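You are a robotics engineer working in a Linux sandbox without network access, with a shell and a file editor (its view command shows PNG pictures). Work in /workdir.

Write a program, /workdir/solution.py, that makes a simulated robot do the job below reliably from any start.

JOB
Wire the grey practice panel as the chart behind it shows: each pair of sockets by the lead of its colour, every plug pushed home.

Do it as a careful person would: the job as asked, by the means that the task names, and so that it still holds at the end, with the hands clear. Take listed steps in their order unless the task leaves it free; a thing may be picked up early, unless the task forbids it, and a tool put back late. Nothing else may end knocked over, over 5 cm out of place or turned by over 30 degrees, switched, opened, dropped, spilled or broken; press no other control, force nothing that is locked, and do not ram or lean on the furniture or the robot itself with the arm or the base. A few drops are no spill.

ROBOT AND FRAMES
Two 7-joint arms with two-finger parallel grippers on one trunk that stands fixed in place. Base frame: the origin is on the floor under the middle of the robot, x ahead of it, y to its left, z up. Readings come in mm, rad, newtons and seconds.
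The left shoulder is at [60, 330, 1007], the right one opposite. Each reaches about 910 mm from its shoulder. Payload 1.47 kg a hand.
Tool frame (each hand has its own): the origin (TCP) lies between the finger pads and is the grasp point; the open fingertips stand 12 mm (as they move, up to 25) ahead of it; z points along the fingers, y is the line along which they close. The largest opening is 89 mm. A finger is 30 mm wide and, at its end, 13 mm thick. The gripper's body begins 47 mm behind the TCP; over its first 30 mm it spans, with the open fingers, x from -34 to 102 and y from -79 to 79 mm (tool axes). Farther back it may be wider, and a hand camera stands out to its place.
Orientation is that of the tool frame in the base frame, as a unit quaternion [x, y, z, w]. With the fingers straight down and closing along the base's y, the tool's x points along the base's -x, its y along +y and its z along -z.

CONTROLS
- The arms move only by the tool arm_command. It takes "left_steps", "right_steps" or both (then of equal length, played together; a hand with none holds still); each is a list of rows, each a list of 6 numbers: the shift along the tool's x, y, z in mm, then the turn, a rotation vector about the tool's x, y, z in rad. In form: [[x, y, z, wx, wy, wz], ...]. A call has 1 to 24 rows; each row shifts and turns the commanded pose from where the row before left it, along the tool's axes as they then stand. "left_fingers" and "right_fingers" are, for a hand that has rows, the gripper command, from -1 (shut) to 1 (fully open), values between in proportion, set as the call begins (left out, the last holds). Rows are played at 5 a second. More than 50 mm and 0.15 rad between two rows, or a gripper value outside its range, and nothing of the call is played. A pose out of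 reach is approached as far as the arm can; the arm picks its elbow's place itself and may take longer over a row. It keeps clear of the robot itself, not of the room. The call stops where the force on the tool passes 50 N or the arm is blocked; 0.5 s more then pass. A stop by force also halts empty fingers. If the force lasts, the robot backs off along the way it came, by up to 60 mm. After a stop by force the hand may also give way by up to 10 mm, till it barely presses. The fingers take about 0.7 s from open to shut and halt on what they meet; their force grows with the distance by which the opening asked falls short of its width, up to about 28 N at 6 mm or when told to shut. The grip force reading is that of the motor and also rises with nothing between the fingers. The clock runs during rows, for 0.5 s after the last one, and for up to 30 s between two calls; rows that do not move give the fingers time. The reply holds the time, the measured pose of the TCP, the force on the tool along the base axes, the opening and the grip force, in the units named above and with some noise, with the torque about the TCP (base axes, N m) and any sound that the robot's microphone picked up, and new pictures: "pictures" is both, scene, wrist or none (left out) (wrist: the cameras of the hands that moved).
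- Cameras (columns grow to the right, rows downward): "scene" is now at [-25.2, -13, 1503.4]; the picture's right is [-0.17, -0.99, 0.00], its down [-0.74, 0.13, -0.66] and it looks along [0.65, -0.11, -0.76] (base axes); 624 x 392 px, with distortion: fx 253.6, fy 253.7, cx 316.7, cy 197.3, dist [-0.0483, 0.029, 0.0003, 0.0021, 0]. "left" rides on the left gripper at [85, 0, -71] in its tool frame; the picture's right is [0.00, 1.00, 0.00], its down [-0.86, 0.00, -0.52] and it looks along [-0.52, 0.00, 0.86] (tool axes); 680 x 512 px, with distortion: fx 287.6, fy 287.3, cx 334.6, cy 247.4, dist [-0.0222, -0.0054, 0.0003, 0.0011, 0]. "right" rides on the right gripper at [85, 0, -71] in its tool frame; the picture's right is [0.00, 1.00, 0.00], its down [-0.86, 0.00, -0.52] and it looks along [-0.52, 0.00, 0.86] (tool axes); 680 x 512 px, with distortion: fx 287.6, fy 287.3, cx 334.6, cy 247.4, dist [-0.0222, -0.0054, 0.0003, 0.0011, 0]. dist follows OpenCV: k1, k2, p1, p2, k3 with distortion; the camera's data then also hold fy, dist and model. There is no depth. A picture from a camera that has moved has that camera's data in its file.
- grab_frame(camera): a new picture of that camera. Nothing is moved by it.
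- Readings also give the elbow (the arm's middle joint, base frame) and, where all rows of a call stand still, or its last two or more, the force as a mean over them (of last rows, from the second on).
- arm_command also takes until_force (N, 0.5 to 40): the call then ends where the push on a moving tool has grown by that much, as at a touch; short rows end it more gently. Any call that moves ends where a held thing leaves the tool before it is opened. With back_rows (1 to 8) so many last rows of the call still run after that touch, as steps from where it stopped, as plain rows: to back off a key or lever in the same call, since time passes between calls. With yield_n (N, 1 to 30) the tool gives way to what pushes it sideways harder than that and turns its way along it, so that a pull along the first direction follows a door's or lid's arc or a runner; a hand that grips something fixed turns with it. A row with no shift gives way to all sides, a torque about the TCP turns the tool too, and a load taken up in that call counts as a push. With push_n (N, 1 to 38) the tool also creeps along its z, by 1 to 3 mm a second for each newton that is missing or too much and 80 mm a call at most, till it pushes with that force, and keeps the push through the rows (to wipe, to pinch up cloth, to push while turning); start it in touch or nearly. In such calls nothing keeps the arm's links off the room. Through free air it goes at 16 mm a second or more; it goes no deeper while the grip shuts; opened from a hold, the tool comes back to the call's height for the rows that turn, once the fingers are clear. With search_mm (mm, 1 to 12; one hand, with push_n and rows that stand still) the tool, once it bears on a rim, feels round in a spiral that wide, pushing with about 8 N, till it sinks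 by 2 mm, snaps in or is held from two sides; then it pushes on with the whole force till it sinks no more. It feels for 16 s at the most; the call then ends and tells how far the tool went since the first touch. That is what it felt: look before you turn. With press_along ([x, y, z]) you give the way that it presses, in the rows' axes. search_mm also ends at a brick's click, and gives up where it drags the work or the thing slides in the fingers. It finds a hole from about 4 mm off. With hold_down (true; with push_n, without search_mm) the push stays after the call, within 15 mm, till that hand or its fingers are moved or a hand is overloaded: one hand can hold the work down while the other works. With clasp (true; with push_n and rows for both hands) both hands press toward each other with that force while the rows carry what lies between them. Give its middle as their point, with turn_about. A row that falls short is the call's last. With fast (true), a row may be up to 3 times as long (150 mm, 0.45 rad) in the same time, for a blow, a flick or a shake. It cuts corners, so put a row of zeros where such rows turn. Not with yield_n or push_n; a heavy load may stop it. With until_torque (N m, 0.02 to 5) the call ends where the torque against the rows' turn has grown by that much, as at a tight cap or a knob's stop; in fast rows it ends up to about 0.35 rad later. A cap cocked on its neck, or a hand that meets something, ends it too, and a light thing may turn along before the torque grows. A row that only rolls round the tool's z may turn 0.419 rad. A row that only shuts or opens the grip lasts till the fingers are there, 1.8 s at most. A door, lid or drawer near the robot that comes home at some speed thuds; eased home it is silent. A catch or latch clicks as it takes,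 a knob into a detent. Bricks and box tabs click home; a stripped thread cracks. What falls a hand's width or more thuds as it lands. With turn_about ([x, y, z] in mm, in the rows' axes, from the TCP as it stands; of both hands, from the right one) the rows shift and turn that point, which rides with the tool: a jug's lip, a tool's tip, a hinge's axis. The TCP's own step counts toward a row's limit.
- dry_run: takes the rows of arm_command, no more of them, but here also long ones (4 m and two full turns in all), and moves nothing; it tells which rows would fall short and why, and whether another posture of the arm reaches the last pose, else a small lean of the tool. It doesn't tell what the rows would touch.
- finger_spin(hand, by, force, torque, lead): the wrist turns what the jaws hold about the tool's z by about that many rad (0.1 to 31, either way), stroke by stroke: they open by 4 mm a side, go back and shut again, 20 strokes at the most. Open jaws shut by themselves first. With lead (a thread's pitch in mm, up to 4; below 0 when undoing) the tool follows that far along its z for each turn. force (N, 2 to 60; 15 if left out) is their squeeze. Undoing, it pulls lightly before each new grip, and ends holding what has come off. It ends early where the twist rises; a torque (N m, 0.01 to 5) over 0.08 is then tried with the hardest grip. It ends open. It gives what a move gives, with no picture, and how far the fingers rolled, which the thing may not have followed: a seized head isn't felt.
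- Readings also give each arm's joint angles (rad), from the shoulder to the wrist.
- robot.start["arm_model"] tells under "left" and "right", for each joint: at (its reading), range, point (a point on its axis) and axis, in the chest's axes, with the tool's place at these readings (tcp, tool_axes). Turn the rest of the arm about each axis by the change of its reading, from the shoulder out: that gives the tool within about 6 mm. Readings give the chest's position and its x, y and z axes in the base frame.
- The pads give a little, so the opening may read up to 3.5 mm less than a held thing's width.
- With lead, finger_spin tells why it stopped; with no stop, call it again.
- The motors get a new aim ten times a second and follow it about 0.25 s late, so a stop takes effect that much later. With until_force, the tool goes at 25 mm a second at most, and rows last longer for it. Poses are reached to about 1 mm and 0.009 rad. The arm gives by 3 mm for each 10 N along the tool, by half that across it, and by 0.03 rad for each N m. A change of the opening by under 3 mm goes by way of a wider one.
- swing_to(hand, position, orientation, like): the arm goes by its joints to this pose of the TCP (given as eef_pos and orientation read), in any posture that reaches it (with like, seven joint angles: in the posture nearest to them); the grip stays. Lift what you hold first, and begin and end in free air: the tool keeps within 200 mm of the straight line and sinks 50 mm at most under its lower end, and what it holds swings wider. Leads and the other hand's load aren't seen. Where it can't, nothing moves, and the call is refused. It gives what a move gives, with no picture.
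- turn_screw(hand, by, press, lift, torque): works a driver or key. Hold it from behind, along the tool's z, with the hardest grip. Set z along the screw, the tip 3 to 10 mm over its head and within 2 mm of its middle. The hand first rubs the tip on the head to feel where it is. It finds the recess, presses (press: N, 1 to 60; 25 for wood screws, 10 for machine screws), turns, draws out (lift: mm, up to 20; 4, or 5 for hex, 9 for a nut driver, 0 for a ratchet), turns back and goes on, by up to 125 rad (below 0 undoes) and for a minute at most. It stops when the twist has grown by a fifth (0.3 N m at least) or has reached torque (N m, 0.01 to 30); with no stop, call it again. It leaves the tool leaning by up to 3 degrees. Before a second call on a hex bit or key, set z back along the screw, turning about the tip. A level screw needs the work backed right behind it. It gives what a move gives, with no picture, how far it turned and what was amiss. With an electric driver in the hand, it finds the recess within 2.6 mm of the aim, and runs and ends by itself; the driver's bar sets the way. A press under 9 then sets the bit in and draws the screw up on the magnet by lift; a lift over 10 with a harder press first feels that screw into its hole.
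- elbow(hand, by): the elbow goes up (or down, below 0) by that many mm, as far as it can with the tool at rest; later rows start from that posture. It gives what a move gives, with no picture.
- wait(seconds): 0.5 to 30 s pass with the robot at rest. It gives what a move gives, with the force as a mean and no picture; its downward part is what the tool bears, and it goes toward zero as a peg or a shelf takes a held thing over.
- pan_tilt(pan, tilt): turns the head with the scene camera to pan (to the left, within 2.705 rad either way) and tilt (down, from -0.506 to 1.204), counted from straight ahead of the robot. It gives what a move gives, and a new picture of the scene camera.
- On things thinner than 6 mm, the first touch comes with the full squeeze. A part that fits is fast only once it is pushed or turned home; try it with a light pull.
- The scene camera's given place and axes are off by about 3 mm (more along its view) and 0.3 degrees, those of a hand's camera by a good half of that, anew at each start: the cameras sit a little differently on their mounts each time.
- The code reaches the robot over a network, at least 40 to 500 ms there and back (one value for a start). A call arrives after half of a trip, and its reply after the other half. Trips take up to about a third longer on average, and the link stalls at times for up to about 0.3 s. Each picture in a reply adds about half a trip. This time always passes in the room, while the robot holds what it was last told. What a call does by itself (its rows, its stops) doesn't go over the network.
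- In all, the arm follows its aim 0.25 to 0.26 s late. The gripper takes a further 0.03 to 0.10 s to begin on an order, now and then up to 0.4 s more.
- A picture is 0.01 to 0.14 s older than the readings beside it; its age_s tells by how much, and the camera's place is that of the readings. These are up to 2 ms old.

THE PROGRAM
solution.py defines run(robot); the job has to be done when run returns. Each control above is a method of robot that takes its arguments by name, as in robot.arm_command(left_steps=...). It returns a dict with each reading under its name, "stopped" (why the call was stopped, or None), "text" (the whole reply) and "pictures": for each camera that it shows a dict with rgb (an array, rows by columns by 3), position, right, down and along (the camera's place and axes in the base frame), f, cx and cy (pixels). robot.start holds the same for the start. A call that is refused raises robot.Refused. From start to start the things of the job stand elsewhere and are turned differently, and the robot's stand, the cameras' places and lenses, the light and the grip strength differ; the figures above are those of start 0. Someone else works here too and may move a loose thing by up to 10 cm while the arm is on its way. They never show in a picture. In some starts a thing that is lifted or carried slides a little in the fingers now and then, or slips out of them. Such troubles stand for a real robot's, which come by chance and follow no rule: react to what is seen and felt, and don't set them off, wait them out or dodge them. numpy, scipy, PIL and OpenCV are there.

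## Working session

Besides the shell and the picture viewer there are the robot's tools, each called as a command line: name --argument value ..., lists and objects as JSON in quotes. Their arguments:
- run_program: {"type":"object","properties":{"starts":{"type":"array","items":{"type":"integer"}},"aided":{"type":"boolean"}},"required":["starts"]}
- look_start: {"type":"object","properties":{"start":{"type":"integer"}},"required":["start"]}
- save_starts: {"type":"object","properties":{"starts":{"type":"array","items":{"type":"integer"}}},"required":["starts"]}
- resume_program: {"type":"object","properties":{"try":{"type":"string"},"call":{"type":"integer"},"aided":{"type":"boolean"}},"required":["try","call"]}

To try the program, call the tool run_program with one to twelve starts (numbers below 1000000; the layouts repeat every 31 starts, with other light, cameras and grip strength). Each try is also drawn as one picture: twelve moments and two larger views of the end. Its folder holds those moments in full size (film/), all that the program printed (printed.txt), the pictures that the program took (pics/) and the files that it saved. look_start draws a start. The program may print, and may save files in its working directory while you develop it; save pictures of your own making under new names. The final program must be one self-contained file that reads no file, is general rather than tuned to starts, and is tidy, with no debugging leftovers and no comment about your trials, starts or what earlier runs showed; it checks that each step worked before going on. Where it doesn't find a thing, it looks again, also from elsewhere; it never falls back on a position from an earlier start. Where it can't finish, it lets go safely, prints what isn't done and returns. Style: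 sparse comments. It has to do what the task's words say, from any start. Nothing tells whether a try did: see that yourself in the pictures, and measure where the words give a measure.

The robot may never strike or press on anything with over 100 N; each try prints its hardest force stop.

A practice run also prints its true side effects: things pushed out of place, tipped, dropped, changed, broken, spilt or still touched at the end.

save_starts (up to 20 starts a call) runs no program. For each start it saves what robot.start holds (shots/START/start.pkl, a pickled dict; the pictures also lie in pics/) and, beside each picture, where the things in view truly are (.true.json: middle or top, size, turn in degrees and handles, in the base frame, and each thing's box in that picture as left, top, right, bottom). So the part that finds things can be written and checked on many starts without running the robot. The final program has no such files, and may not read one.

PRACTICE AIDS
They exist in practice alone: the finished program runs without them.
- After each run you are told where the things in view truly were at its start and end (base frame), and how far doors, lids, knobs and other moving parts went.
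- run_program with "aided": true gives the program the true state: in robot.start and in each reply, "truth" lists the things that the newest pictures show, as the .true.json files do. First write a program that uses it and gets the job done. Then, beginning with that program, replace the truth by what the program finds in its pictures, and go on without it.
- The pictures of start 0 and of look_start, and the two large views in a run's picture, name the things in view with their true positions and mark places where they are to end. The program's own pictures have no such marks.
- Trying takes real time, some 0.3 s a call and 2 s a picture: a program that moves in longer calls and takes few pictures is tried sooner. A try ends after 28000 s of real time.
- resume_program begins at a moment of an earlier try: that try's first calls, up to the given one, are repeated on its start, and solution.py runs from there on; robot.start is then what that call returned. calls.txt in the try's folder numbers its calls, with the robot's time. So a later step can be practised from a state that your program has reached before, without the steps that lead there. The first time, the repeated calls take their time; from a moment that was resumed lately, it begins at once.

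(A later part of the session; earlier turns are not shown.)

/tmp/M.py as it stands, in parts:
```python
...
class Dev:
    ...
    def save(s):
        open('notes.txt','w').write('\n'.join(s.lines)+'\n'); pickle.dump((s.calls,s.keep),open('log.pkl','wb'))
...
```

run_program --starts '[112,113,114,115,116,117,118,119,120,121,122,123]'

```text
start 112: the program ran to its end; ended at 1197 s after 498 calls; force stops 0; side effects: none; picture: runs/031_start112/film.png
truly, at the start (base frame, mm): blue lead middle [428.0, 220.0, 746.0]; blue plug middle [521.0, 251.0, 747.0], turned 110.0 degrees; blue plug middle [522.0, 209.0, 746.0], turned 78.0 degrees; red lead middle [482.0, 130.0, 743.0]; red plug middle [578.0, 157.0, 746.0], turned -84.0 degrees; red plug middle [583.0, 122.0, 746.0], turned -86.0 degrees; yellow lead middle [478.0, 70.0, 743.0]; yellow plug middle [578.0, 63.0, 746.0], turned -104.0 degrees; yellow plug middle [569.0, 29.0, 746.0], turned -104.0 degrees; orange lead middle [567.0, -141.0, 743.0]; orange plug middle [667.0, -142.0, 746.0], turned -101.0 degrees; orange plug middle [660.0, -177.0, 746.0], turned -101.0 degrees; green lead middle [480.0, -42.0, 743.0]; green plug middle [580.0, -54.0, 746.0], turned -107.0 degrees; green plug middle [569.0, -87.0, 746.0], turned -107.0 degrees; brass spacer middle [428.0, 365.0, 749.0], turned -90.0 degrees
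truly, at the end (base frame, mm): blue lead middle [587.0, 11.0, 782.0]; blue plug middle [688.0, 9.0, 836.0], turned -89.0 degrees; blue plug middle [625.0, -59.0, 770.0], turned 91.0 degrees; red lead middle [609.0, 141.0, 828.0]; red plug middle [687.0, 75.0, 836.0], turned 91.0 degrees; red plug middle [619.0, 205.0, 770.0], turned -89.0 degrees; yellow lead middle [597.0, 26.0, 784.0]; yellow plug middle [690.0, -57.0, 836.0], turned 91.0 degrees; yellow plug middle [621.0, 139.0, 770.0], turned -89.0 degrees; orange lead middle [601.0, 96.0, 815.0]; orange plug middle [685.0, 206.0, 836.0], turned 91.0 degrees; orange plug middle [624.0, 7.0, 770.0], turned -89.0 degrees; green lead middle [608.0, 143.0, 806.0]; green plug middle [622.0, 73.0, 770.0], turned -89.0 degrees; green plug middle [686.0, 140.0, 836.0], turned 90.0 degrees; brass spacer middle [428.0, 365.0, 749.0], turned -90.0 degrees
All ten plugs are home.

start 113: the program ran to its end; ended at 872 s after 355 calls; force stops 0; side effects: none; picture: runs/031_start113/film.png
truly, at the start (base frame, mm): blue lead middle [514.0, 133.0, 743.0]; blue plug middle [603.0, 179.0, 746.0], turned -73.0 degrees; blue plug middle [613.0, 145.0, 746.0], turned -73.0 degrees; red lead middle [425.0, 16.0, 743.0]; red plug middle [525.0, 25.0, 746.0], turned -95.0 degrees; red plug middle [522.0, -10.0, 746.0], turned -95.0 degrees; yellow lead middle [455.0, -74.0, 743.0]; yellow plug middle [553.0, -50.0, 746.0], turned -86.0 degrees; yellow plug middle [555.0, -85.0, 746.0], turned -86.0 degrees; orange lead middle [440.0, -167.0, 743.0]; orange plug middle [537.0, -142.0, 746.0], turned -85.0 degrees; orange plug middle [540.0, -177.0, 746.0], turned -85.0 degrees; green lead middle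 [422.0, -273.0, 743.0]; green plug middle [512.0, -230.0, 746.0], turned -75.0 degrees; green plug middle [522.0, -264.0, 746.0], turned -75.0 degrees; practice panel middle [686.0, -75.0, 807.0], turned -93.0 degrees
truly, at the end (base frame, mm): blue lead middle [561.0, -166.0, 793.0]; blue plug middle [669.0, -140.0, 836.0], turned -93.0 degrees; blue plug middle [600.0, -202.0, 770.0], turned -93.0 degrees; red lead middle [569.0, -17.0, 776.0]; red plug middle [616.0, 61.0, 770.0], turned -93.0 degrees; red plug middle [673.0, -74.0, 836.0], turned -94.0 degrees; yellow lead middle [577.0, -115.0, 782.0]; yellow plug middle [665.0, -206.0, 836.0], turned 87.0 degrees; yellow plug middle [612.0, -4.0, 770.0], turned -93.0 degrees; orange lead middle [572.0, -23.0, 789.0]; orange plug middle [681.0, 57.0, 836.0], turned -93.0 degrees; orange plug middle [604.0, -136.0, 770.0], turned -94.0 degrees; green lead middle [572.0, -11.0, 803.0]; green plug middle [677.0, -8.0, 836.0], turned 87.0 degrees; green plug middle [608.0, -70.0, 770.0], turned -94.0 degrees; brass spacer middle [428.0, 320.0, 749.0], turned -90.0 degrees
All ten plugs are home.

start 114: the program ran to its end; ended at 812 s after 349 calls; force stops 0; side effects: none; picture: runs/031_start114/film.png
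truly, at the start (base frame, mm): blue lead middle [393.0, 137.0, 743.0]; blue plug middle [492.0, 155.0, 746.0], turned -90.0 degrees; blue plug middle [492.0, 120.0, 746.0], turned -90.0 degrees; red lead middle [456.0, 66.0, 743.0]; red plug middle [555.0, 80.0, 746.0], turned -92.0 degrees; red plug middle [554.0, 45.0, 746.0], turned -92.0 degrees; yellow lead middle [427.0, 10.0, 743.0]; yellow plug middle [526.0, -4.0, 746.0], turned -108.0 degrees; yellow plug middle [515.0, -37.0, 746.0], turned -108.0 degrees; orange lead middle [441.0, -122.0, 743.0]; orange plug middle [539.0, -100.0, 746.0], turned -88.0 degrees; orange plug middle [540.0, -135.0, 746.0], turned -88.0 degrees; green lead middle [444.0, -196.0, 743.0]; green plug middle [544.0, -197.0, 746.0], turned -101.0 degrees; green plug middle [537.0, -231.0, 746.0], turned -101.0 degrees; brass spacer middle [428.0, 315.0, 749.0], turned -90.0 degrees
truly, at the end (base frame, mm): blue lead middle [568.0, -72.0, 797.0]; blue plug middle [676.0, -45.0, 836.0], turned -93.0 degrees; blue plug middle [607.0, -107.0, 770.0], turned -93.0 degrees; red lead middle [578.0, 77.0, 776.0]; red plug middle [621.0, 156.0, 770.0], turned -93.0 degrees; red plug middle [679.0, 21.0, 836.0], turned -93.0 degrees; yellow lead middle [580.0, -18.0, 787.0]; yellow plug middle [672.0, -111.0, 836.0], turned 87.0 degrees; yellow plug middle [617.0, 90.0, 770.0], turned -93.0 degrees; orange lead middle [584.0, 71.0, 789.0]; orange plug middle [611.0, -41.0, 770.0], turned -93.0 degrees; orange plug middle [686.0, 153.0, 836.0], turned 87.0 degrees; green lead middle [579.0, 35.0, 825.0]; green plug middle [682.0, 87.0, 836.0], turned 87.0 degrees; green plug middle [614.0, 24.0, 770.0], turned -93.0 degrees; brass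 spacer middle [428.0, 370.0, 749.0], turned -90.0 degrees
All ten plugs are home.

start 115: the program ran to its end; ended at 839 s after 360 calls; force stops 0; side effects: none; picture: runs/031_start115/film.png
truly, at the start (base frame, mm): blue lead middle [443.0, 138.0, 743.0]; blue plug middle [542.0, 138.0, 746.0], turned -100.0 degrees; blue plug middle [536.0, 103.0, 746.0], turned -100.0 degrees; red lead middle [436.0, 11.0, 743.0]; red plug middle [535.0, 26.0, 746.0], turned -92.0 degrees; red plug middle [534.0, -9.0, 746.0], turned -92.0 degrees; yellow lead middle [439.0, -59.0, 743.0]; yellow plug middle [539.0, -51.0, 746.0], turned -96.0 degrees; yellow plug middle [535.0, -86.0, 746.0], turned -96.0 degrees; orange lead middle [464.0, -159.0, 743.0]; orange plug middle [558.0, -123.0, 746.0], turned -80.0 degrees; orange plug middle [564.0, -158.0, 746.0], turned -80.0 degrees; green lead middle [436.0, -245.0, 743.0]; green plug middle [531.0, -215.0, 746.0], turned -83.0 degrees; green plug middle [536.0, -249.0, 746.0], turned -83.0 degrees; track bed middle [478.0, -505.0, 779.0], turned -90.0 degrees
truly, at the end (base frame, mm): blue lead middle [569.0, -153.0, 793.0]; blue plug middle [675.0, -127.0, 836.0], turned -94.0 degrees; blue plug middle [605.0, -188.0, 770.0], turned -94.0 degrees; red lead middle [583.0, -9.0, 779.0]; red plug middle [680.0, -61.0, 836.0], turned 86.0 degrees; red plug middle [624.0, 75.0, 770.0], turned -94.0 degrees; yellow lead middle [583.0, -100.0, 782.0]; yellow plug middle [670.0, -193.0, 836.0], turned 86.0 degrees; yellow plug middle [619.0, 9.0, 770.0], turned -94.0 degrees; orange lead middle [582.0, -9.0, 785.0]; orange plug middle [689.0, 70.0, 836.0], turned -94.0 degrees; orange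 plug middle [610.0, -122.0, 770.0], turned -94.0 degrees; green lead middle [579.0, 3.0, 803.0]; green plug middle [684.0, 5.0, 836.0], turned 86.0 degrees; green plug middle [615.0, -56.0, 770.0], turned -94.0 degrees; brass spacer middle [428.0, 320.0, 749.0], turned -90.0 degrees
All ten plugs are home.

start 116: the program ran to its end; ended at 827 s after 324 calls; force stops 0; side effects: none; picture: runs/031_start116/film.png
truly, at the start (base frame, mm): blue lead middle [477.0, 100.0, 743.0]; blue plug middle [577.0, 108.0, 746.0], turned -95.0 degrees; blue plug middle [574.0, 74.0, 746.0], turned -95.0 degrees; red lead middle [469.0, 31.0, 743.0]; red plug middle [559.0, -14.0, 746.0], turned -126.0 degrees; red plug middle [538.0, -42.0, 746.0], turned -126.0 degrees; yellow lead middle [462.0, -112.0, 743.0]; yellow plug middle [561.0, -105.0, 746.0], turned -96.0 degrees; yellow plug middle [558.0, -140.0, 746.0], turned -96.0 degrees; orange lead middle [412.0, -207.0, 743.0]; orange plug middle [512.0, -195.0, 746.0], turned -93.0 degrees; orange plug middle [510.0, -230.0, 746.0], turned -93.0 degrees; green lead middle [448.0, -338.0, 743.0]; green plug middle [536.0, -291.0, 746.0], turned -72.0 degrees; green plug middle [546.0, -324.0, 746.0], turned -72.0 degrees; brass spacer middle [428.0, 215.0, 749.0], turned -90.0 degrees
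truly, at the end (base frame, mm): blue lead middle [573.0, -224.0, 793.0]; blue plug middle [681.0, -195.0, 836.0], turned -91.0 degrees; blue plug middle [615.0, -260.0, 770.0], turned -91.0 degrees; red lead middle [576.0, -74.0, 775.0]; red plug middle [619.0, 4.0, 770.0], turned -91.0 degrees; red plug middle [682.0, -129.0, 836.0], turned -91.0 degrees; yellow lead middle [584.0, -171.0, 783.0]; yellow plug middle [618.0, -62.0, 770.0], turned -91.0 degrees; yellow plug middle [680.0, -261.0, 836.0], turned -91.0 degrees; orange lead middle [585.0, -85.0, 794.0]; orange plug middle [616.0, -194.0, 770.0], turned -91.0 degrees; orange plug middle [684.0, 3.0, 836.0], turned 90.0 degrees; green lead middle [579.0, -96.0, 794.0]; green plug middle [683.0, -63.0, 836.0], turned -91.0 degrees; green plug middle [617.0, -128.0, 770.0], turned -91.0 degrees; camera foot middle [468.0, 385.0, 773.0], turned -90.0 degrees
All ten plugs are home.

start 117: the program ran to its end; ended at 848 s after 357 calls; force stops 0; side effects: none; picture: runs/031_start117/film.png
truly, at the start (base frame, mm): blue lead middle [420.0, 338.0, 743.0]; blue plug middle [516.0, 309.0, 746.0], turned -117.0 degrees; blue plug middle [500.0, 278.0, 746.0], turned -117.0 degrees; red lead middle [411.0, 205.0, 743.0]; red plug middle [510.0, 187.0, 746.0], turned -110.0 degrees; red plug middle [497.0, 155.0, 746.0], turned -110.0 degrees; yellow lead middle [412.0, 89.0, 743.0]; yellow plug middle [512.0, 100.0, 746.0], turned -94.0 degrees; yellow plug middle [509.0, 65.0, 746.0], turned -94.0 degrees; orange lead middle [402.0, 16.0, 743.0]; orange plug middle [501.0, 27.0, 746.0], turned -94.0 degrees; orange plug middle [499.0, -8.0, 746.0], turned -94.0 degrees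; green lead middle [524.0, -181.0, 743.0]; green plug middle [616.0, -140.0, 746.0], turned -76.0 degrees; green plug middle [624.0, -174.0, 746.0], turned -76.0 degrees; brass spacer middle [378.0, 415.0, 749.0], turned -90.0 degrees
truly, at the end (base frame, mm): blue lead middle [530.0, 26.0, 795.0]; blue plug middle [570.0, -44.0, 770.0], turned -91.0 degrees; blue plug middle [636.0, 21.0, 836.0], turned 89.0 degrees; red lead middle [533.0, 139.0, 776.0]; red plug middle [574.0, 220.0, 770.0], turned -91.0 degrees; red plug middle [637.0, 87.0, 836.0], turned -91.0 degrees; yellow lead middle [542.0, 43.0, 781.0]; yellow plug middle [635.0, -45.0, 836.0], turned 89.0 degrees; yellow plug middle [573.0, 154.0, 770.0], turned -91.0 degrees; orange lead middle [539.0, 134.0, 782.0]; orange plug middle [639.0, 219.0, 836.0], turned -90.0 degrees; orange plug middle [571.0, 22.0, 770.0], turned -91.0 degrees; green lead middle [526.0, 138.0, 782.0]; green plug middle [572.0, 88.0, 770.0], turned -91.0 degrees; green plug middle [638.0, 153.0, 836.0], turned -91.0 degrees; brass spacer middle [378.0, 415.0, 749.0], turned -90.0 degrees
All ten plugs are home.

start 118: the program ran to its end; ended at 913 s after 346 calls; force stops 0; side effects: none; picture: runs/031_start118/film.png
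truly, at the start (base frame, mm): blue lead middle [461.0, 157.0, 743.0]; blue plug middle [558.0, 180.0, 746.0], turned -87.0 degrees; blue plug middle [560.0, 145.0, 746.0], turned -87.0 degrees; red lead middle [418.0, -11.0, 744.0]; red plug middle [507.0, 35.0, 746.0], turned -70.0 degrees; red plug middle [516.0, 1.0, 746.0], turned -73.0 degrees; yellow lead middle [419.0, -62.0, 743.0]; yellow plug middle [518.0, -62.0, 746.0], turned -99.0 degrees; yellow plug middle [512.0, -97.0, 746.0], turned -101.0 degrees; orange lead middle [396.0, -156.0, 743.0]; orange plug middle [496.0, -147.0, 746.0], turned -95.0 degrees; orange plug middle [493.0, -181.0, 746.0], turned -95.0 degrees; green lead middle [421.0, -286.0, 743.0]; green plug middle [519.0, -265.0, 746.0], turned -88.0 degrees; green plug middle [520.0, -300.0, 746.0], turned -88.0 degrees; brass spacer middle [378.0, 265.0, 749.0], turned -90.0 degrees
truly, at the end (base frame, mm): blue lead middle [521.0, -161.0, 792.0]; blue plug middle [627.0, -136.0, 836.0], turned -94.0 degrees; blue plug middle [558.0, -197.0, 770.0], turned -94.0 degrees; red lead middle [539.0, -18.0, 772.0]; red plug middle [632.0, -70.0, 836.0], turned 86.0 degrees; red plug middle [576.0, 66.0, 770.0], turned -94.0 degrees; yellow lead middle [536.0, -109.0, 783.0]; yellow plug middle [622.0, -201.0, 836.0], turned 86.0 degrees; yellow plug middle [572.0, 1.0, 770.0], turned -94.0 degrees; orange lead middle [532.0, -18.0, 789.0]; orange plug middle [641.0, 62.0, 836.0], turned -94.0 degrees; orange plug middle [562.0, -131.0, 770.0], turned -95.0 degrees; green lead middle [522.0, -3.0, 809.0]; green plug middle [567.0, -65.0, 770.0], turned -94.0 degrees; green plug middle [637.0, -4.0, 836.0], turned 86.0 degrees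; brass spacer middle [378.0, 320.0, 749.0], turned -90.0 degrees
All ten plugs are home.

start 119: the program ran to its end; ended at 1000 s after 385 calls; force stops 0; side effects: none; picture: runs/031_start119/film.png
truly, at the start (base frame, mm): blue lead middle [446.0, 169.0, 743.0]; blue plug middle [545.0, 163.0, 746.0], turned -103.0 degrees; blue plug middle [537.0, 129.0, 746.0], turned -103.0 degrees; red lead middle [431.0, 102.0, 743.0]; red plug middle [529.0, 82.0, 746.0], turned -112.0 degrees; red plug middle [517.0, 49.0, 746.0], turned -112.0 degrees; yellow lead middle [427.0, -1.0, 743.0]; yellow plug middle [527.0, -9.0, 746.0], turned -105.0 degrees; yellow plug middle [518.0, -43.0, 746.0], turned -105.0 degrees; orange lead middle [451.0, -106.0, 743.0]; orange plug middle [549.0, -86.0, 746.0], turned -88.0 degrees; orange plug middle [550.0, -121.0, 746.0], turned -88.0 degrees; green lead middle [462.0, -175.0, 743.0]; green plug middle [562.0, -172.0, 746.0], turned -99.0 degrees; green plug middle [557.0, -207.0, 746.0], turned -99.0 degrees; brass spacer middle [428.0, 315.0, 749.0], turned -90.0 degrees
truly, at the end (base frame, mm): blue lead middle [582.0, -47.0, 783.0]; blue plug middle [682.0, -47.0, 836.0], turned -93.0 degrees; blue plug middle [614.0, -110.0, 770.0], turned -92.0 degrees; red lead middle [584.0, 60.0, 783.0]; red plug middle [684.0, 19.0, 836.0], turned 88.0 degrees; red plug middle [624.0, 153.0, 770.0], turned -92.0 degrees; yellow lead middle [583.0, -22.0, 791.0]; yellow plug middle [679.0, -113.0, 836.0], turned 88.0 degrees; yellow plug middle [622.0, 87.0, 770.0], turned -92.0 degrees; orange lead middle [583.0, 69.0, 788.0]; orange plug middle [689.0, 151.0, 836.0], turned -92.0 degrees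; orange plug middle [617.0, -44.0, 770.0], turned -93.0 degrees; green lead middle [584.0, 32.0, 831.0]; green plug middle [687.0, 85.0, 836.0], turned 88.0 degrees; green plug middle [619.0, 22.0, 770.0], turned -92.0 degrees; brass spacer middle [428.0, 370.0, 749.0], turned -90.0 degrees
All ten plugs are home.

start 120: the program ran to its end; ended at 977 s after 400 calls; force stops 0; side effects: none; picture: runs/031_start120/film.png
truly, at the start (base frame, mm): blue lead middle [437.0, 79.0, 743.0]; blue plug middle [524.0, 126.0, 746.0], turned -71.0 degrees; blue plug middle [535.0, 93.0, 746.0], turned -71.0 degrees; red lead middle [401.0, -76.0, 743.0]; red plug middle [486.0, -22.0, 746.0], turned -67.0 degrees; red plug middle [499.0, -55.0, 746.0], turned -67.0 degrees; yellow lead middle [397.0, -136.0, 743.0]; yellow plug middle [491.0, -101.0, 746.0], turned -79.0 degrees; yellow plug middle [497.0, -135.0, 746.0], turned -79.0 degrees; orange lead middle [356.0, -191.0, 743.0]; orange plug middle [455.0, -182.0, 746.0], turned -95.0 degrees; orange plug middle [452.0, -217.0, 746.0], turned -95.0 degrees; green lead middle [479.0, -361.0, 743.0]; green plug middle [578.0, -342.0, 746.0], turned -89.0 degrees; green plug middle [578.0, -377.0, 746.0], turned -89.0 degrees
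truly, at the end (base frame, mm): blue lead middle [510.0, -219.0, 792.0]; blue plug middle [618.0, -197.0, 836.0], turned -95.0 degrees; blue plug middle [548.0, -257.0, 770.0], turned -95.0 degrees; red lead middle [522.0, -69.0, 776.0]; red plug middle [570.0, 6.0, 770.0], turned -95.0 degrees; red plug middle [624.0, -131.0, 836.0], turned -95.0 degrees; yellow lead middle [525.0, -166.0, 780.0]; yellow plug middle [564.0, -60.0, 770.0], turned -94.0 degrees; yellow plug middle [612.0, -262.0, 836.0], turned -95.0 degrees; orange lead middle [530.0, -80.0, 792.0]; orange plug middle [553.0, -191.0, 770.0], turned -95.0 degrees; orange plug middle [635.0, 1.0, 836.0], turned 85.0 degrees; green lead middle [513.0, -62.0, 787.0]; green plug middle [629.0, -65.0, 836.0], turned -95.0 degrees; green plug middle [559.0, -125.0, 770.0], turned -95.0 degrees; camera foot middle [418.0, 385.0, 773.0], turned -90.0 degrees
All ten plugs are home.

start 121: the program ran to its end; ended at 860 s after 369 calls; force stops 0; side effects: none; picture: runs/031_start121/film.png
truly, at the start (base frame, mm): blue lead middle [463.0, 111.0, 743.0]; blue plug middle [562.0, 97.0, 746.0], turned -108.0 degrees; blue plug middle [551.0, 64.0, 746.0], turned -108.0 degrees; red lead middle [444.0, -65.0, 743.0]; red plug middle [538.0, -32.0, 746.0], turned -80.0 degrees; red plug middle [544.0, -66.0, 746.0], turned -82.0 degrees; yellow lead middle [459.0, -114.0, 743.0]; yellow plug middle [560.0, -108.0, 746.0], turned -96.0 degrees; yellow plug middle [554.0, -142.0, 746.0], turned -97.0 degrees; orange lead middle [458.0, -205.0, 743.0]; orange plug middle [558.0, -197.0, 746.0], turned -96.0 degrees; orange plug middle [554.0, -231.0, 746.0], turned -96.0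 degrees; green lead middle [514.0, -330.0, 743.0]; green plug middle [601.0, -281.0, 746.0], turned -71.0 degrees; green plug middle [612.0, -314.0, 746.0], turned -71.0 degrees; brass spacer middle [428.0, 215.0, 749.0], turned -90.0 degrees
truly, at the end (base frame, mm): blue lead middle [562.0, -156.0, 817.0]; blue plug middle [604.0, -195.0, 770.0], turned -92.0 degrees; blue plug middle [671.0, -131.0, 836.0], turned 88.0 degrees; red lead middle [574.0, -17.0, 779.0]; red plug middle [673.0, -65.0, 836.0], turned 88.0 degrees; red plug middle [612.0, 69.0, 770.0], turned -92.0 degrees; yellow lead middle [571.0, -106.0, 786.0]; yellow plug middle [610.0, 3.0, 770.0], turned -91.0 degrees; yellow plug middle [669.0, -197.0, 836.0], turned -92.0 degrees; orange lead middle [572.0, -17.0, 788.0]; orange plug middle [677.0, 67.0, 836.0], turned -92.0 degrees; orange plug middle [606.0, -129.0, 770.0], turned -92.0 degrees; green lead middle [556.0, -14.0, 810.0]; green plug middle [608.0, -63.0, 770.0], turned -92.0 degrees; green plug middle [675.0, 1.0, 836.0], turned -92.0 degrees; camera foot middle [468.0, 385.0, 773.0], turned -90.0 degrees
All ten plugs are home.

start 122: the program ran to its end; ended at 976 s after 421 calls; force stops 0; side effects: none; picture: runs/031_start122/film.png
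truly, at the start (base frame, mm): blue lead middle [444.0, 114.0, 743.0]; blue plug middle [541.0, 137.0, 746.0], turned -87.0 degrees; blue plug middle [543.0, 102.0, 746.0], turned -87.0 degrees; red lead middle [410.0, 11.0, 743.0]; red plug middle [512.0, 39.0, 746.0], turned -77.0 degrees; red plug middle [503.0, 15.0, 746.0], turned -74.0 degrees; yellow lead middle [426.0, -77.0, 747.0]; yellow plug middle [521.0, -47.0, 746.0], turned 111.0 degrees; yellow plug middle [521.0, -84.0, 747.0], turned 83.0 degrees; orange lead middle [456.0, -146.0, 743.0]; orange plug middle [554.0, -125.0, 746.0], turned -89.0 degrees; orange plug middle [555.0, -160.0, 746.0], turned -89.0 degrees; green lead middle [495.0, -281.0, 743.0]; green plug middle [594.0, -266.0, 746.0], turned -92.0 degrees; green plug middle [593.0, -301.0, 746.0], turned -92.0 degrees; brass spacer middle [428.0, 265.0, 749.0], turned -90.0 degrees
truly, at the end (base frame, mm): blue lead middle [591.0, -85.0, 802.0]; blue plug middle [608.0, -148.0, 770.0], turned -89.0 degrees; blue plug middle [672.0, -81.0, 836.0], turned 91.0 degrees; red lead middle [568.0, 28.0, 772.0]; red plug middle [604.0, 116.0, 770.0], turned -89.0 degrees; red plug middle [671.0, -15.0, 836.0], turned -89.0 degrees; yellow lead middle [592.0, -56.0, 788.0]; yellow plug middle [673.0, -147.0, 836.0], turned 92.0 degrees; yellow plug middle [605.0, 50.0, 770.0], turned 91.0 degrees; orange lead middle [573.0, 28.0, 789.0]; orange plug middle [607.0, -82.0, 770.0], turned -89.0 degrees; orange plug middle [669.0, 117.0, 836.0], turned 91.0 degrees; green lead middle [553.0, 40.0, 789.0]; green plug middle [670.0, 51.0, 836.0], turned -90.0 degrees; green plug middle [606.0, -16.0, 770.0], turned -89.0 degrees; brass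 spacer middle [428.0, 320.0, 749.0], turned -90.0 degrees
All ten plugs are home.

start 123: the program ran to its end; ended at 874 s after 351 calls; force stops 0; side effects: none; picture: runs/031_start123/film.png
truly, at the start (base frame, mm): blue lead middle [458.0, 205.0, 743.0]; blue plug middle [556.0, 186.0, 746.0], turned -111.0 degrees; blue plug middle [544.0, 153.0, 746.0], turned -110.0 degrees; red lead middle [435.0, 70.0, 743.0]; red plug middle [535.0, 80.0, 746.0], turned -94.0 degrees; red plug middle [533.0, 46.0, 746.0], turned -94.0 degrees; yellow lead middle [444.0, -48.0, 743.0]; yellow plug middle [535.0, -7.0, 746.0], turned -76.0 degrees; yellow plug middle [544.0, -41.0, 746.0], turned -76.0 degrees; orange lead middle [444.0, -107.0, 743.0]; orange plug middle [541.0, -80.0, 746.0], turned -84.0 degrees; orange plug middle [544.0, -115.0, 746.0], turned -84.0 degrees; green lead middle [429.0, -163.0, 743.0]; green plug middle [528.0, -178.0, 746.0], turned -109.0 degrees; green plug middle [517.0, -211.0, 746.0], turned -109.0 degrees; brass spacer middle [428.0, 315.0, 749.0], turned -90.0 degrees
truly, at the end (base frame, mm): blue lead middle [567.0, -112.0, 797.0]; blue plug middle [675.0, -74.0, 836.0], turned -86.0 degrees; blue plug middle [614.0, -145.0, 770.0], turned -86.0 degrees; red lead middle [571.0, 19.0, 785.0]; red plug middle [670.0, -9.0, 836.0], turned 94.0 degrees; red plug middle [597.0, 119.0, 770.0], turned -86.0 degrees; yellow lead middle [574.0, -60.0, 789.0]; yellow plug middle [601.0, 53.0, 770.0], turned -86.0 degrees; yellow plug middle [679.0, -140.0, 836.0], turned -86.0 degrees; orange lead middle [564.0, 29.0, 790.0]; orange plug middle [661.0, 123.0, 836.0], turned -86.0 degrees; orange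 plug middle [610.0, -79.0, 770.0], turned -87.0 degrees; green lead middle [551.0, 40.0, 814.0]; green plug middle [605.0, -13.0, 770.0], turned -86.0 degrees; green plug middle [666.0, 57.0, 836.0], turned 94.0 degrees; brass spacer middle [428.0, 370.0, 749.0], turned -90.0 degrees
All ten plugs are home.
```

```bash
cd /workdir && ls runs/031_start112 runs/031_start112/film && cat > chk031.py <<'EOF'
import numpy as np
D={
112:dict(b=[(625,-59),(688,9)],r=[(619,205),(687,75)],y=[(621,139),(690,-57)],o=[(624,7),(685,206)],g=[(622,73),(686,140)]),
113:dict(b=[(600,-202),(669,-140)],r=[(616,61),(673,-74)],y=[(612,-4),(665,-206)],o=[(604,-136),(681,57)],g=[(608,-70),(677,-8)]),
114:dict(b=[(607,-107),(676,-45)],r=[(621,156),(679,21)],y=[(617,90),(672,-111)],o=[(611,-41),(686,153)],g=[(614,24),(682,87)]),
115:dict(b=[(605,-188),(675,-127)],r=[(624,75),(680,-61)],y=[(619,9),(670,-193)],o=[(610,-122),(689,70)],g=[(615,-56),(684,5)]),
116:dict(b=[(615,-260),(681,-195)],r=[(619,4),(682,-129)],y=[(618,-62),(680,-261)],o=[(616,-194),(684,3)],g=[(617,-128),(683,-63)]),
117:dict(b=[(570,-44),(636,21)],r=[(574,220),(637,87)],y=[(573,154),(635,-45)],o=[(571,22),(639,219)],g=[(572,88),(638,153)]),
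118:dict(b=[(558,-197),(627,-136)],r=[(576,66),(632,-70)],y=[(572,1),(622,-201)],o=[(562,-131),(641,62)],g=[(567,-65),(637,-4)]),
119:dict(b=[(614,-110),(682,-47)],r=[(624,153),(684,19)],y=[(622,87),(679,-113)],o=[(617,-44),(689,151)],g=[(619,22),(687,85)]),
120:dict(b=[(548,-257),(618,-197)],r=[(570,6),(624,-131)],y=[(564,-60),(612,-262)],o=[(553,-191),(635,1)],g=[(559,-125),(629,-65)]),
121:dict(b=[(604,-195),(671,-131)],r=[(612,69),(673,-65)],y=[(610,3),(669,-197)],o=[(606,-129),(677,67)],g=[(608,-63),(675,1)]),
122:dict(b=[(608,-148),(672,-81)],r=[(604,116),(671,-15)],y=[(605,50),(673,-147)],o=[(607,-82),(669,117)],g=[(606,-16),(670,51)]),
123:dict(b=[(614,-145),(675,-74)],r=[(597,119),(670,-9)],y=[(601,53),(679,-140)],o=[(610,-79),(661,123)],g=[(605,-13),(666,57)]),
}
for s,d in D.items():
    lo=np.array([v[0] for v in d.values()],float); up=np.array([v[1] for v in d.values()],float)
    c=np.vstack([lo-lo.mean(0),up-up.mean(0)]); u=np.linalg.svd(c)[2][0]; u*=np.sign(-u[1]); n=np.array([-u[1],u[0]])
    w={k:(int(round((np.array(v[0])-lo.mean(0))@u/66+2)),int(round((np.array(v[1])-up.mean(0))@u/66+2))) for k,v in d.items()}
    print(s,w,'depth scatter %.1f'%np.abs(c@n).max(),'row gap %.1f'%((up.mean(0)-lo.mean(0))@n))
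EOF
python3 chk031.py; for s in runs/031_start1*; do echo "== $s"; cat $s/printed.txt | tail -5; done
```

```text
runs/031_start112:
calls.txt
film
film.png
pics
printed.txt
solution.py

runs/031_start112/film:
00_0s.png
01_42s.png
02_92s.png
03_127s.png
04_190s.png
05_267s.png
06_379s.png
07_530s.png
08_743s.png
09_886s.png
10_1040s.png
11_1197s.png
112 {'b': (4, 3), 'r': (0, 2), 'y': (1, 4), 'o': (3, 0), 'g': (2, 1)} depth scatter 0.5 row gap 65.0
113 {'b': (4, 3), 'r': (0, 2), 'y': (1, 4), 'o': (3, 0), 'g': (2, 1)} depth scatter 0.0 row gap 65.1
114 {'b': (4, 3), 'r': (0, 2), 'y': (1, 4), 'o': (3, 0), 'g': (2, 1)} depth scatter 0.4 row gap 65.1
115 {'b': (4, 3), 'r': (0, 2), 'y': (1, 4), 'o': (3, 0), 'g': (2, 1)} depth scatter 0.4 row gap 65.2
116 {'b': (4, 3), 'r': (0, 2), 'y': (1, 4), 'o': (3, 0), 'g': (2, 1)} depth scatter 0.0 row gap 65.0
117 {'b': (4, 3), 'r': (0, 2), 'y': (1, 4), 'o': (3, 0), 'g': (2, 1)} depth scatter 0.0 row gap 65.0
118 {'b': (4, 3), 'r': (0, 2), 'y': (1, 4), 'o': (3, 0), 'g': (2, 1)} depth scatter 0.5 row gap 65.0
119 {'b': (4, 3), 'r': (0, 2), 'y': (1, 4), 'o': (3, 0), 'g': (2, 1)} depth scatter 0.3 row gap 65.1
120 {'b': (4, 3), 'r': (0, 2), 'y': (1, 4), 'o': (3, 0), 'g': (2, 1)} depth scatter 0.4 row gap 65.0
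121 {'b': (4, 3), 'r': (0, 2), 'y': (1, 4), 'o': (3, 0), 'g': (2, 1)} depth scatter 0.0 row gap 65.0
122 {'b': (4, 3), 'r': (0, 2), 'y': (1, 4), 'o': (3, 0), 'g': (2, 1)} depth scatter 0.0 row gap 65.0
123 {'b': (4, 3), 'r': (0, 2), 'y': (1, 4), 'o': (3, 0), 'g': (2, 1)} depth scatter 0.4 row gap 64.9
== runs/031_start112
All ten plugs are home.
== runs/031_start113
All ten plugs are home.
== runs/031_start114
All ten plugs are home.
== runs/031_start115
All ten plugs are home.
== runs/031_start116
All ten plugs are home.
== runs/031_start117
All ten plugs are home.
== runs/031_start118
All ten plugs are home.
== runs/031_start119
All ten plugs are home.
== runs/031_start120
All ten plugs are home.
== runs/031_start121
All ten plugs are home.
== runs/031_start122
All ten plugs are home.
== runs/031_start123
All ten plugs are home.
```

View /workdir/runs/031_start112/film.png

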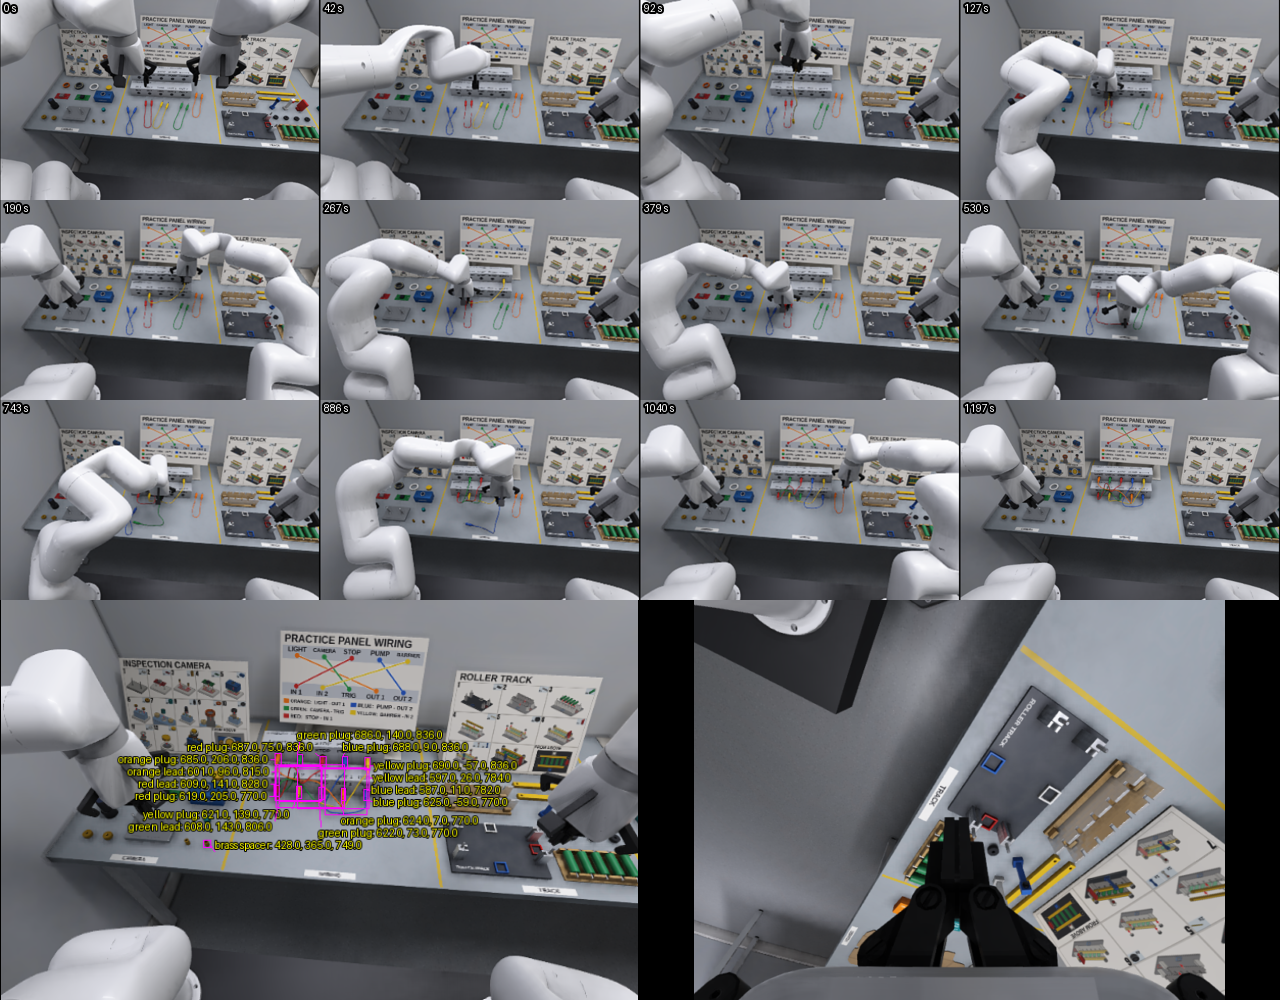

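```bash
cd /workdir && head -c 1500 runs/031_start112/calls.txt; echo; echo ...; for s in runs/031_start1*; do echo "== $s $(grep -c -i -E 'thud|slip|left the|leaves' $s/calls.txt)"; done; cat runs/031_start1*/calls.txt | sed -E 's/[-0-9.]+/N/g' | cut -c1-160 | sort | uniq -c | sort -rn | head -40
```

```text
1 2.3 s swing_to
2 4.5 s swing_to
3 7.8 s arm_command
4 8.0 s grab_frame
5 12.1 s arm_command
6 12.3 s grab_frame
7 15.6 s arm_command
8 15.8 s grab_frame
9 18.3 s arm_command
10 18.5 s grab_frame
11 20.6 s arm_command
12 20.8 s grab_frame
13 22.9 s arm_command
14 25.2 s swing_to
15 29.3 s arm_command
16 29.5 s grab_frame
17 32.9 s arm_command
18 33.1 s grab_frame
19 35.7 s arm_command
20 35.9 s grab_frame
21 37.8 s arm_command
22 38.0 s grab_frame
23 42.0 s arm_command
24 42.3 s grab_frame
25 45.3 s arm_command
26 45.5 s grab_frame
27 48.2 s arm_command
28 48.4 s grab_frame
29 51.2 s arm_command
30 51.4 s grab_frame
31 56.9 s dry_run
32 58.4 s arm_command
33 60.0 s arm_command
34 60.2 s grab_frame
35 66.7 s arm_command
36 67.6 s arm_command
37 68.5 s arm_command
38 70.3 s arm_command
39 72.0 s arm_command
40 72.9 s arm_command
41 77.2 s arm_command
42 82.0 s arm_command
43 91.5 s arm_command
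44 92.8 s arm_command
45 97.8 s arm_command
46 99.9 s arm_command
47 109.8 s arm_command
48 114.4 s arm_command
49 118.3 s arm_command
50 119.2 s arm_command
51 120.1 s arm_command
52 120.3 s grab_frame
53 121.5 s arm_command
54 122.4 s arm_command
55 123.4 s arm_command
56 127.4 s arm_command
57 128.9 s arm_command
58 135.2 s arm_command
59 136.7 s arm_command
60 139.0 s arm_command
61 139.2 s grab_frame
62 142.0 s arm_command
63 142.2 s grab_frame
64 144.8 s arm_command
65 145.0 s grab_frame
66 150.9 s arm_command
67 153.7 s swing_to
68 153.8 s dry_run
69 157.5 s arm_command
70 159.9 s
...
== runs/031_start112 0
== runs/031_start113 0
== runs/031_start114 0
== runs/031_start115 0
== runs/031_start116 0
== runs/031_start117 0
== runs/031_start118 0
== runs/031_start119 0
== runs/031_start120 0
== runs/031_start121 0
== runs/031_start122 0
== runs/031_start123 0
   3410 N N s arm_command
    835 N N s grab_frame
    143 N N s dry_run
    127 N N s swing_to
```

```bash
cd /workdir && python3 - <<'EOF'
from PIL import Image, ImageDraw
import glob
ims=[]
for d in sorted(glob.glob('runs/031_start1*')):
    f=sorted(glob.glob(d+'/film/*.png'))[-1]
    im=Image.open(f).convert('RGB'); print(f,im.size)
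    w,h=im.size
    c=im.crop((int(w*.30),int(h*.03),int(w*.72),int(h*.66))).resize((480,452),Image.LANCZOS)
    ImageDraw.Draw(c).text((4,4),d[-3:],fill=(255,255,0))
    ims.append(c)
M=Image.new('RGB',(480*4,452*3))
for i,c in enumerate(ims): M.paste(c,(480*(i%4),452*(i//4)))
M.save('v/end031.png')
EOF
```

```text
runs/031_start112/film/11_1197s.png (640, 400)
runs/031_start113/film/11_872s.png (640, 400)
runs/031_start114/film/11_812s.png (640, 400)
runs/031_start115/film/11_839s.png (640, 400)
runs/031_start116/film/11_827s.png (640, 400)
runs/031_start117/film/11_848s.png (640, 400)
runs/031_start118/film/11_913s.png (640, 400)
runs/031_start119/film/11_1000s.png (640, 400)
runs/031_start120/film/11_977s.png (640, 400)
runs/031_start121/film/11_860s.png (640, 400)
runs/031_start122/film/11_976s.png (640, 400)
runs/031_start123/film/11_874s.png (640, 400)
```

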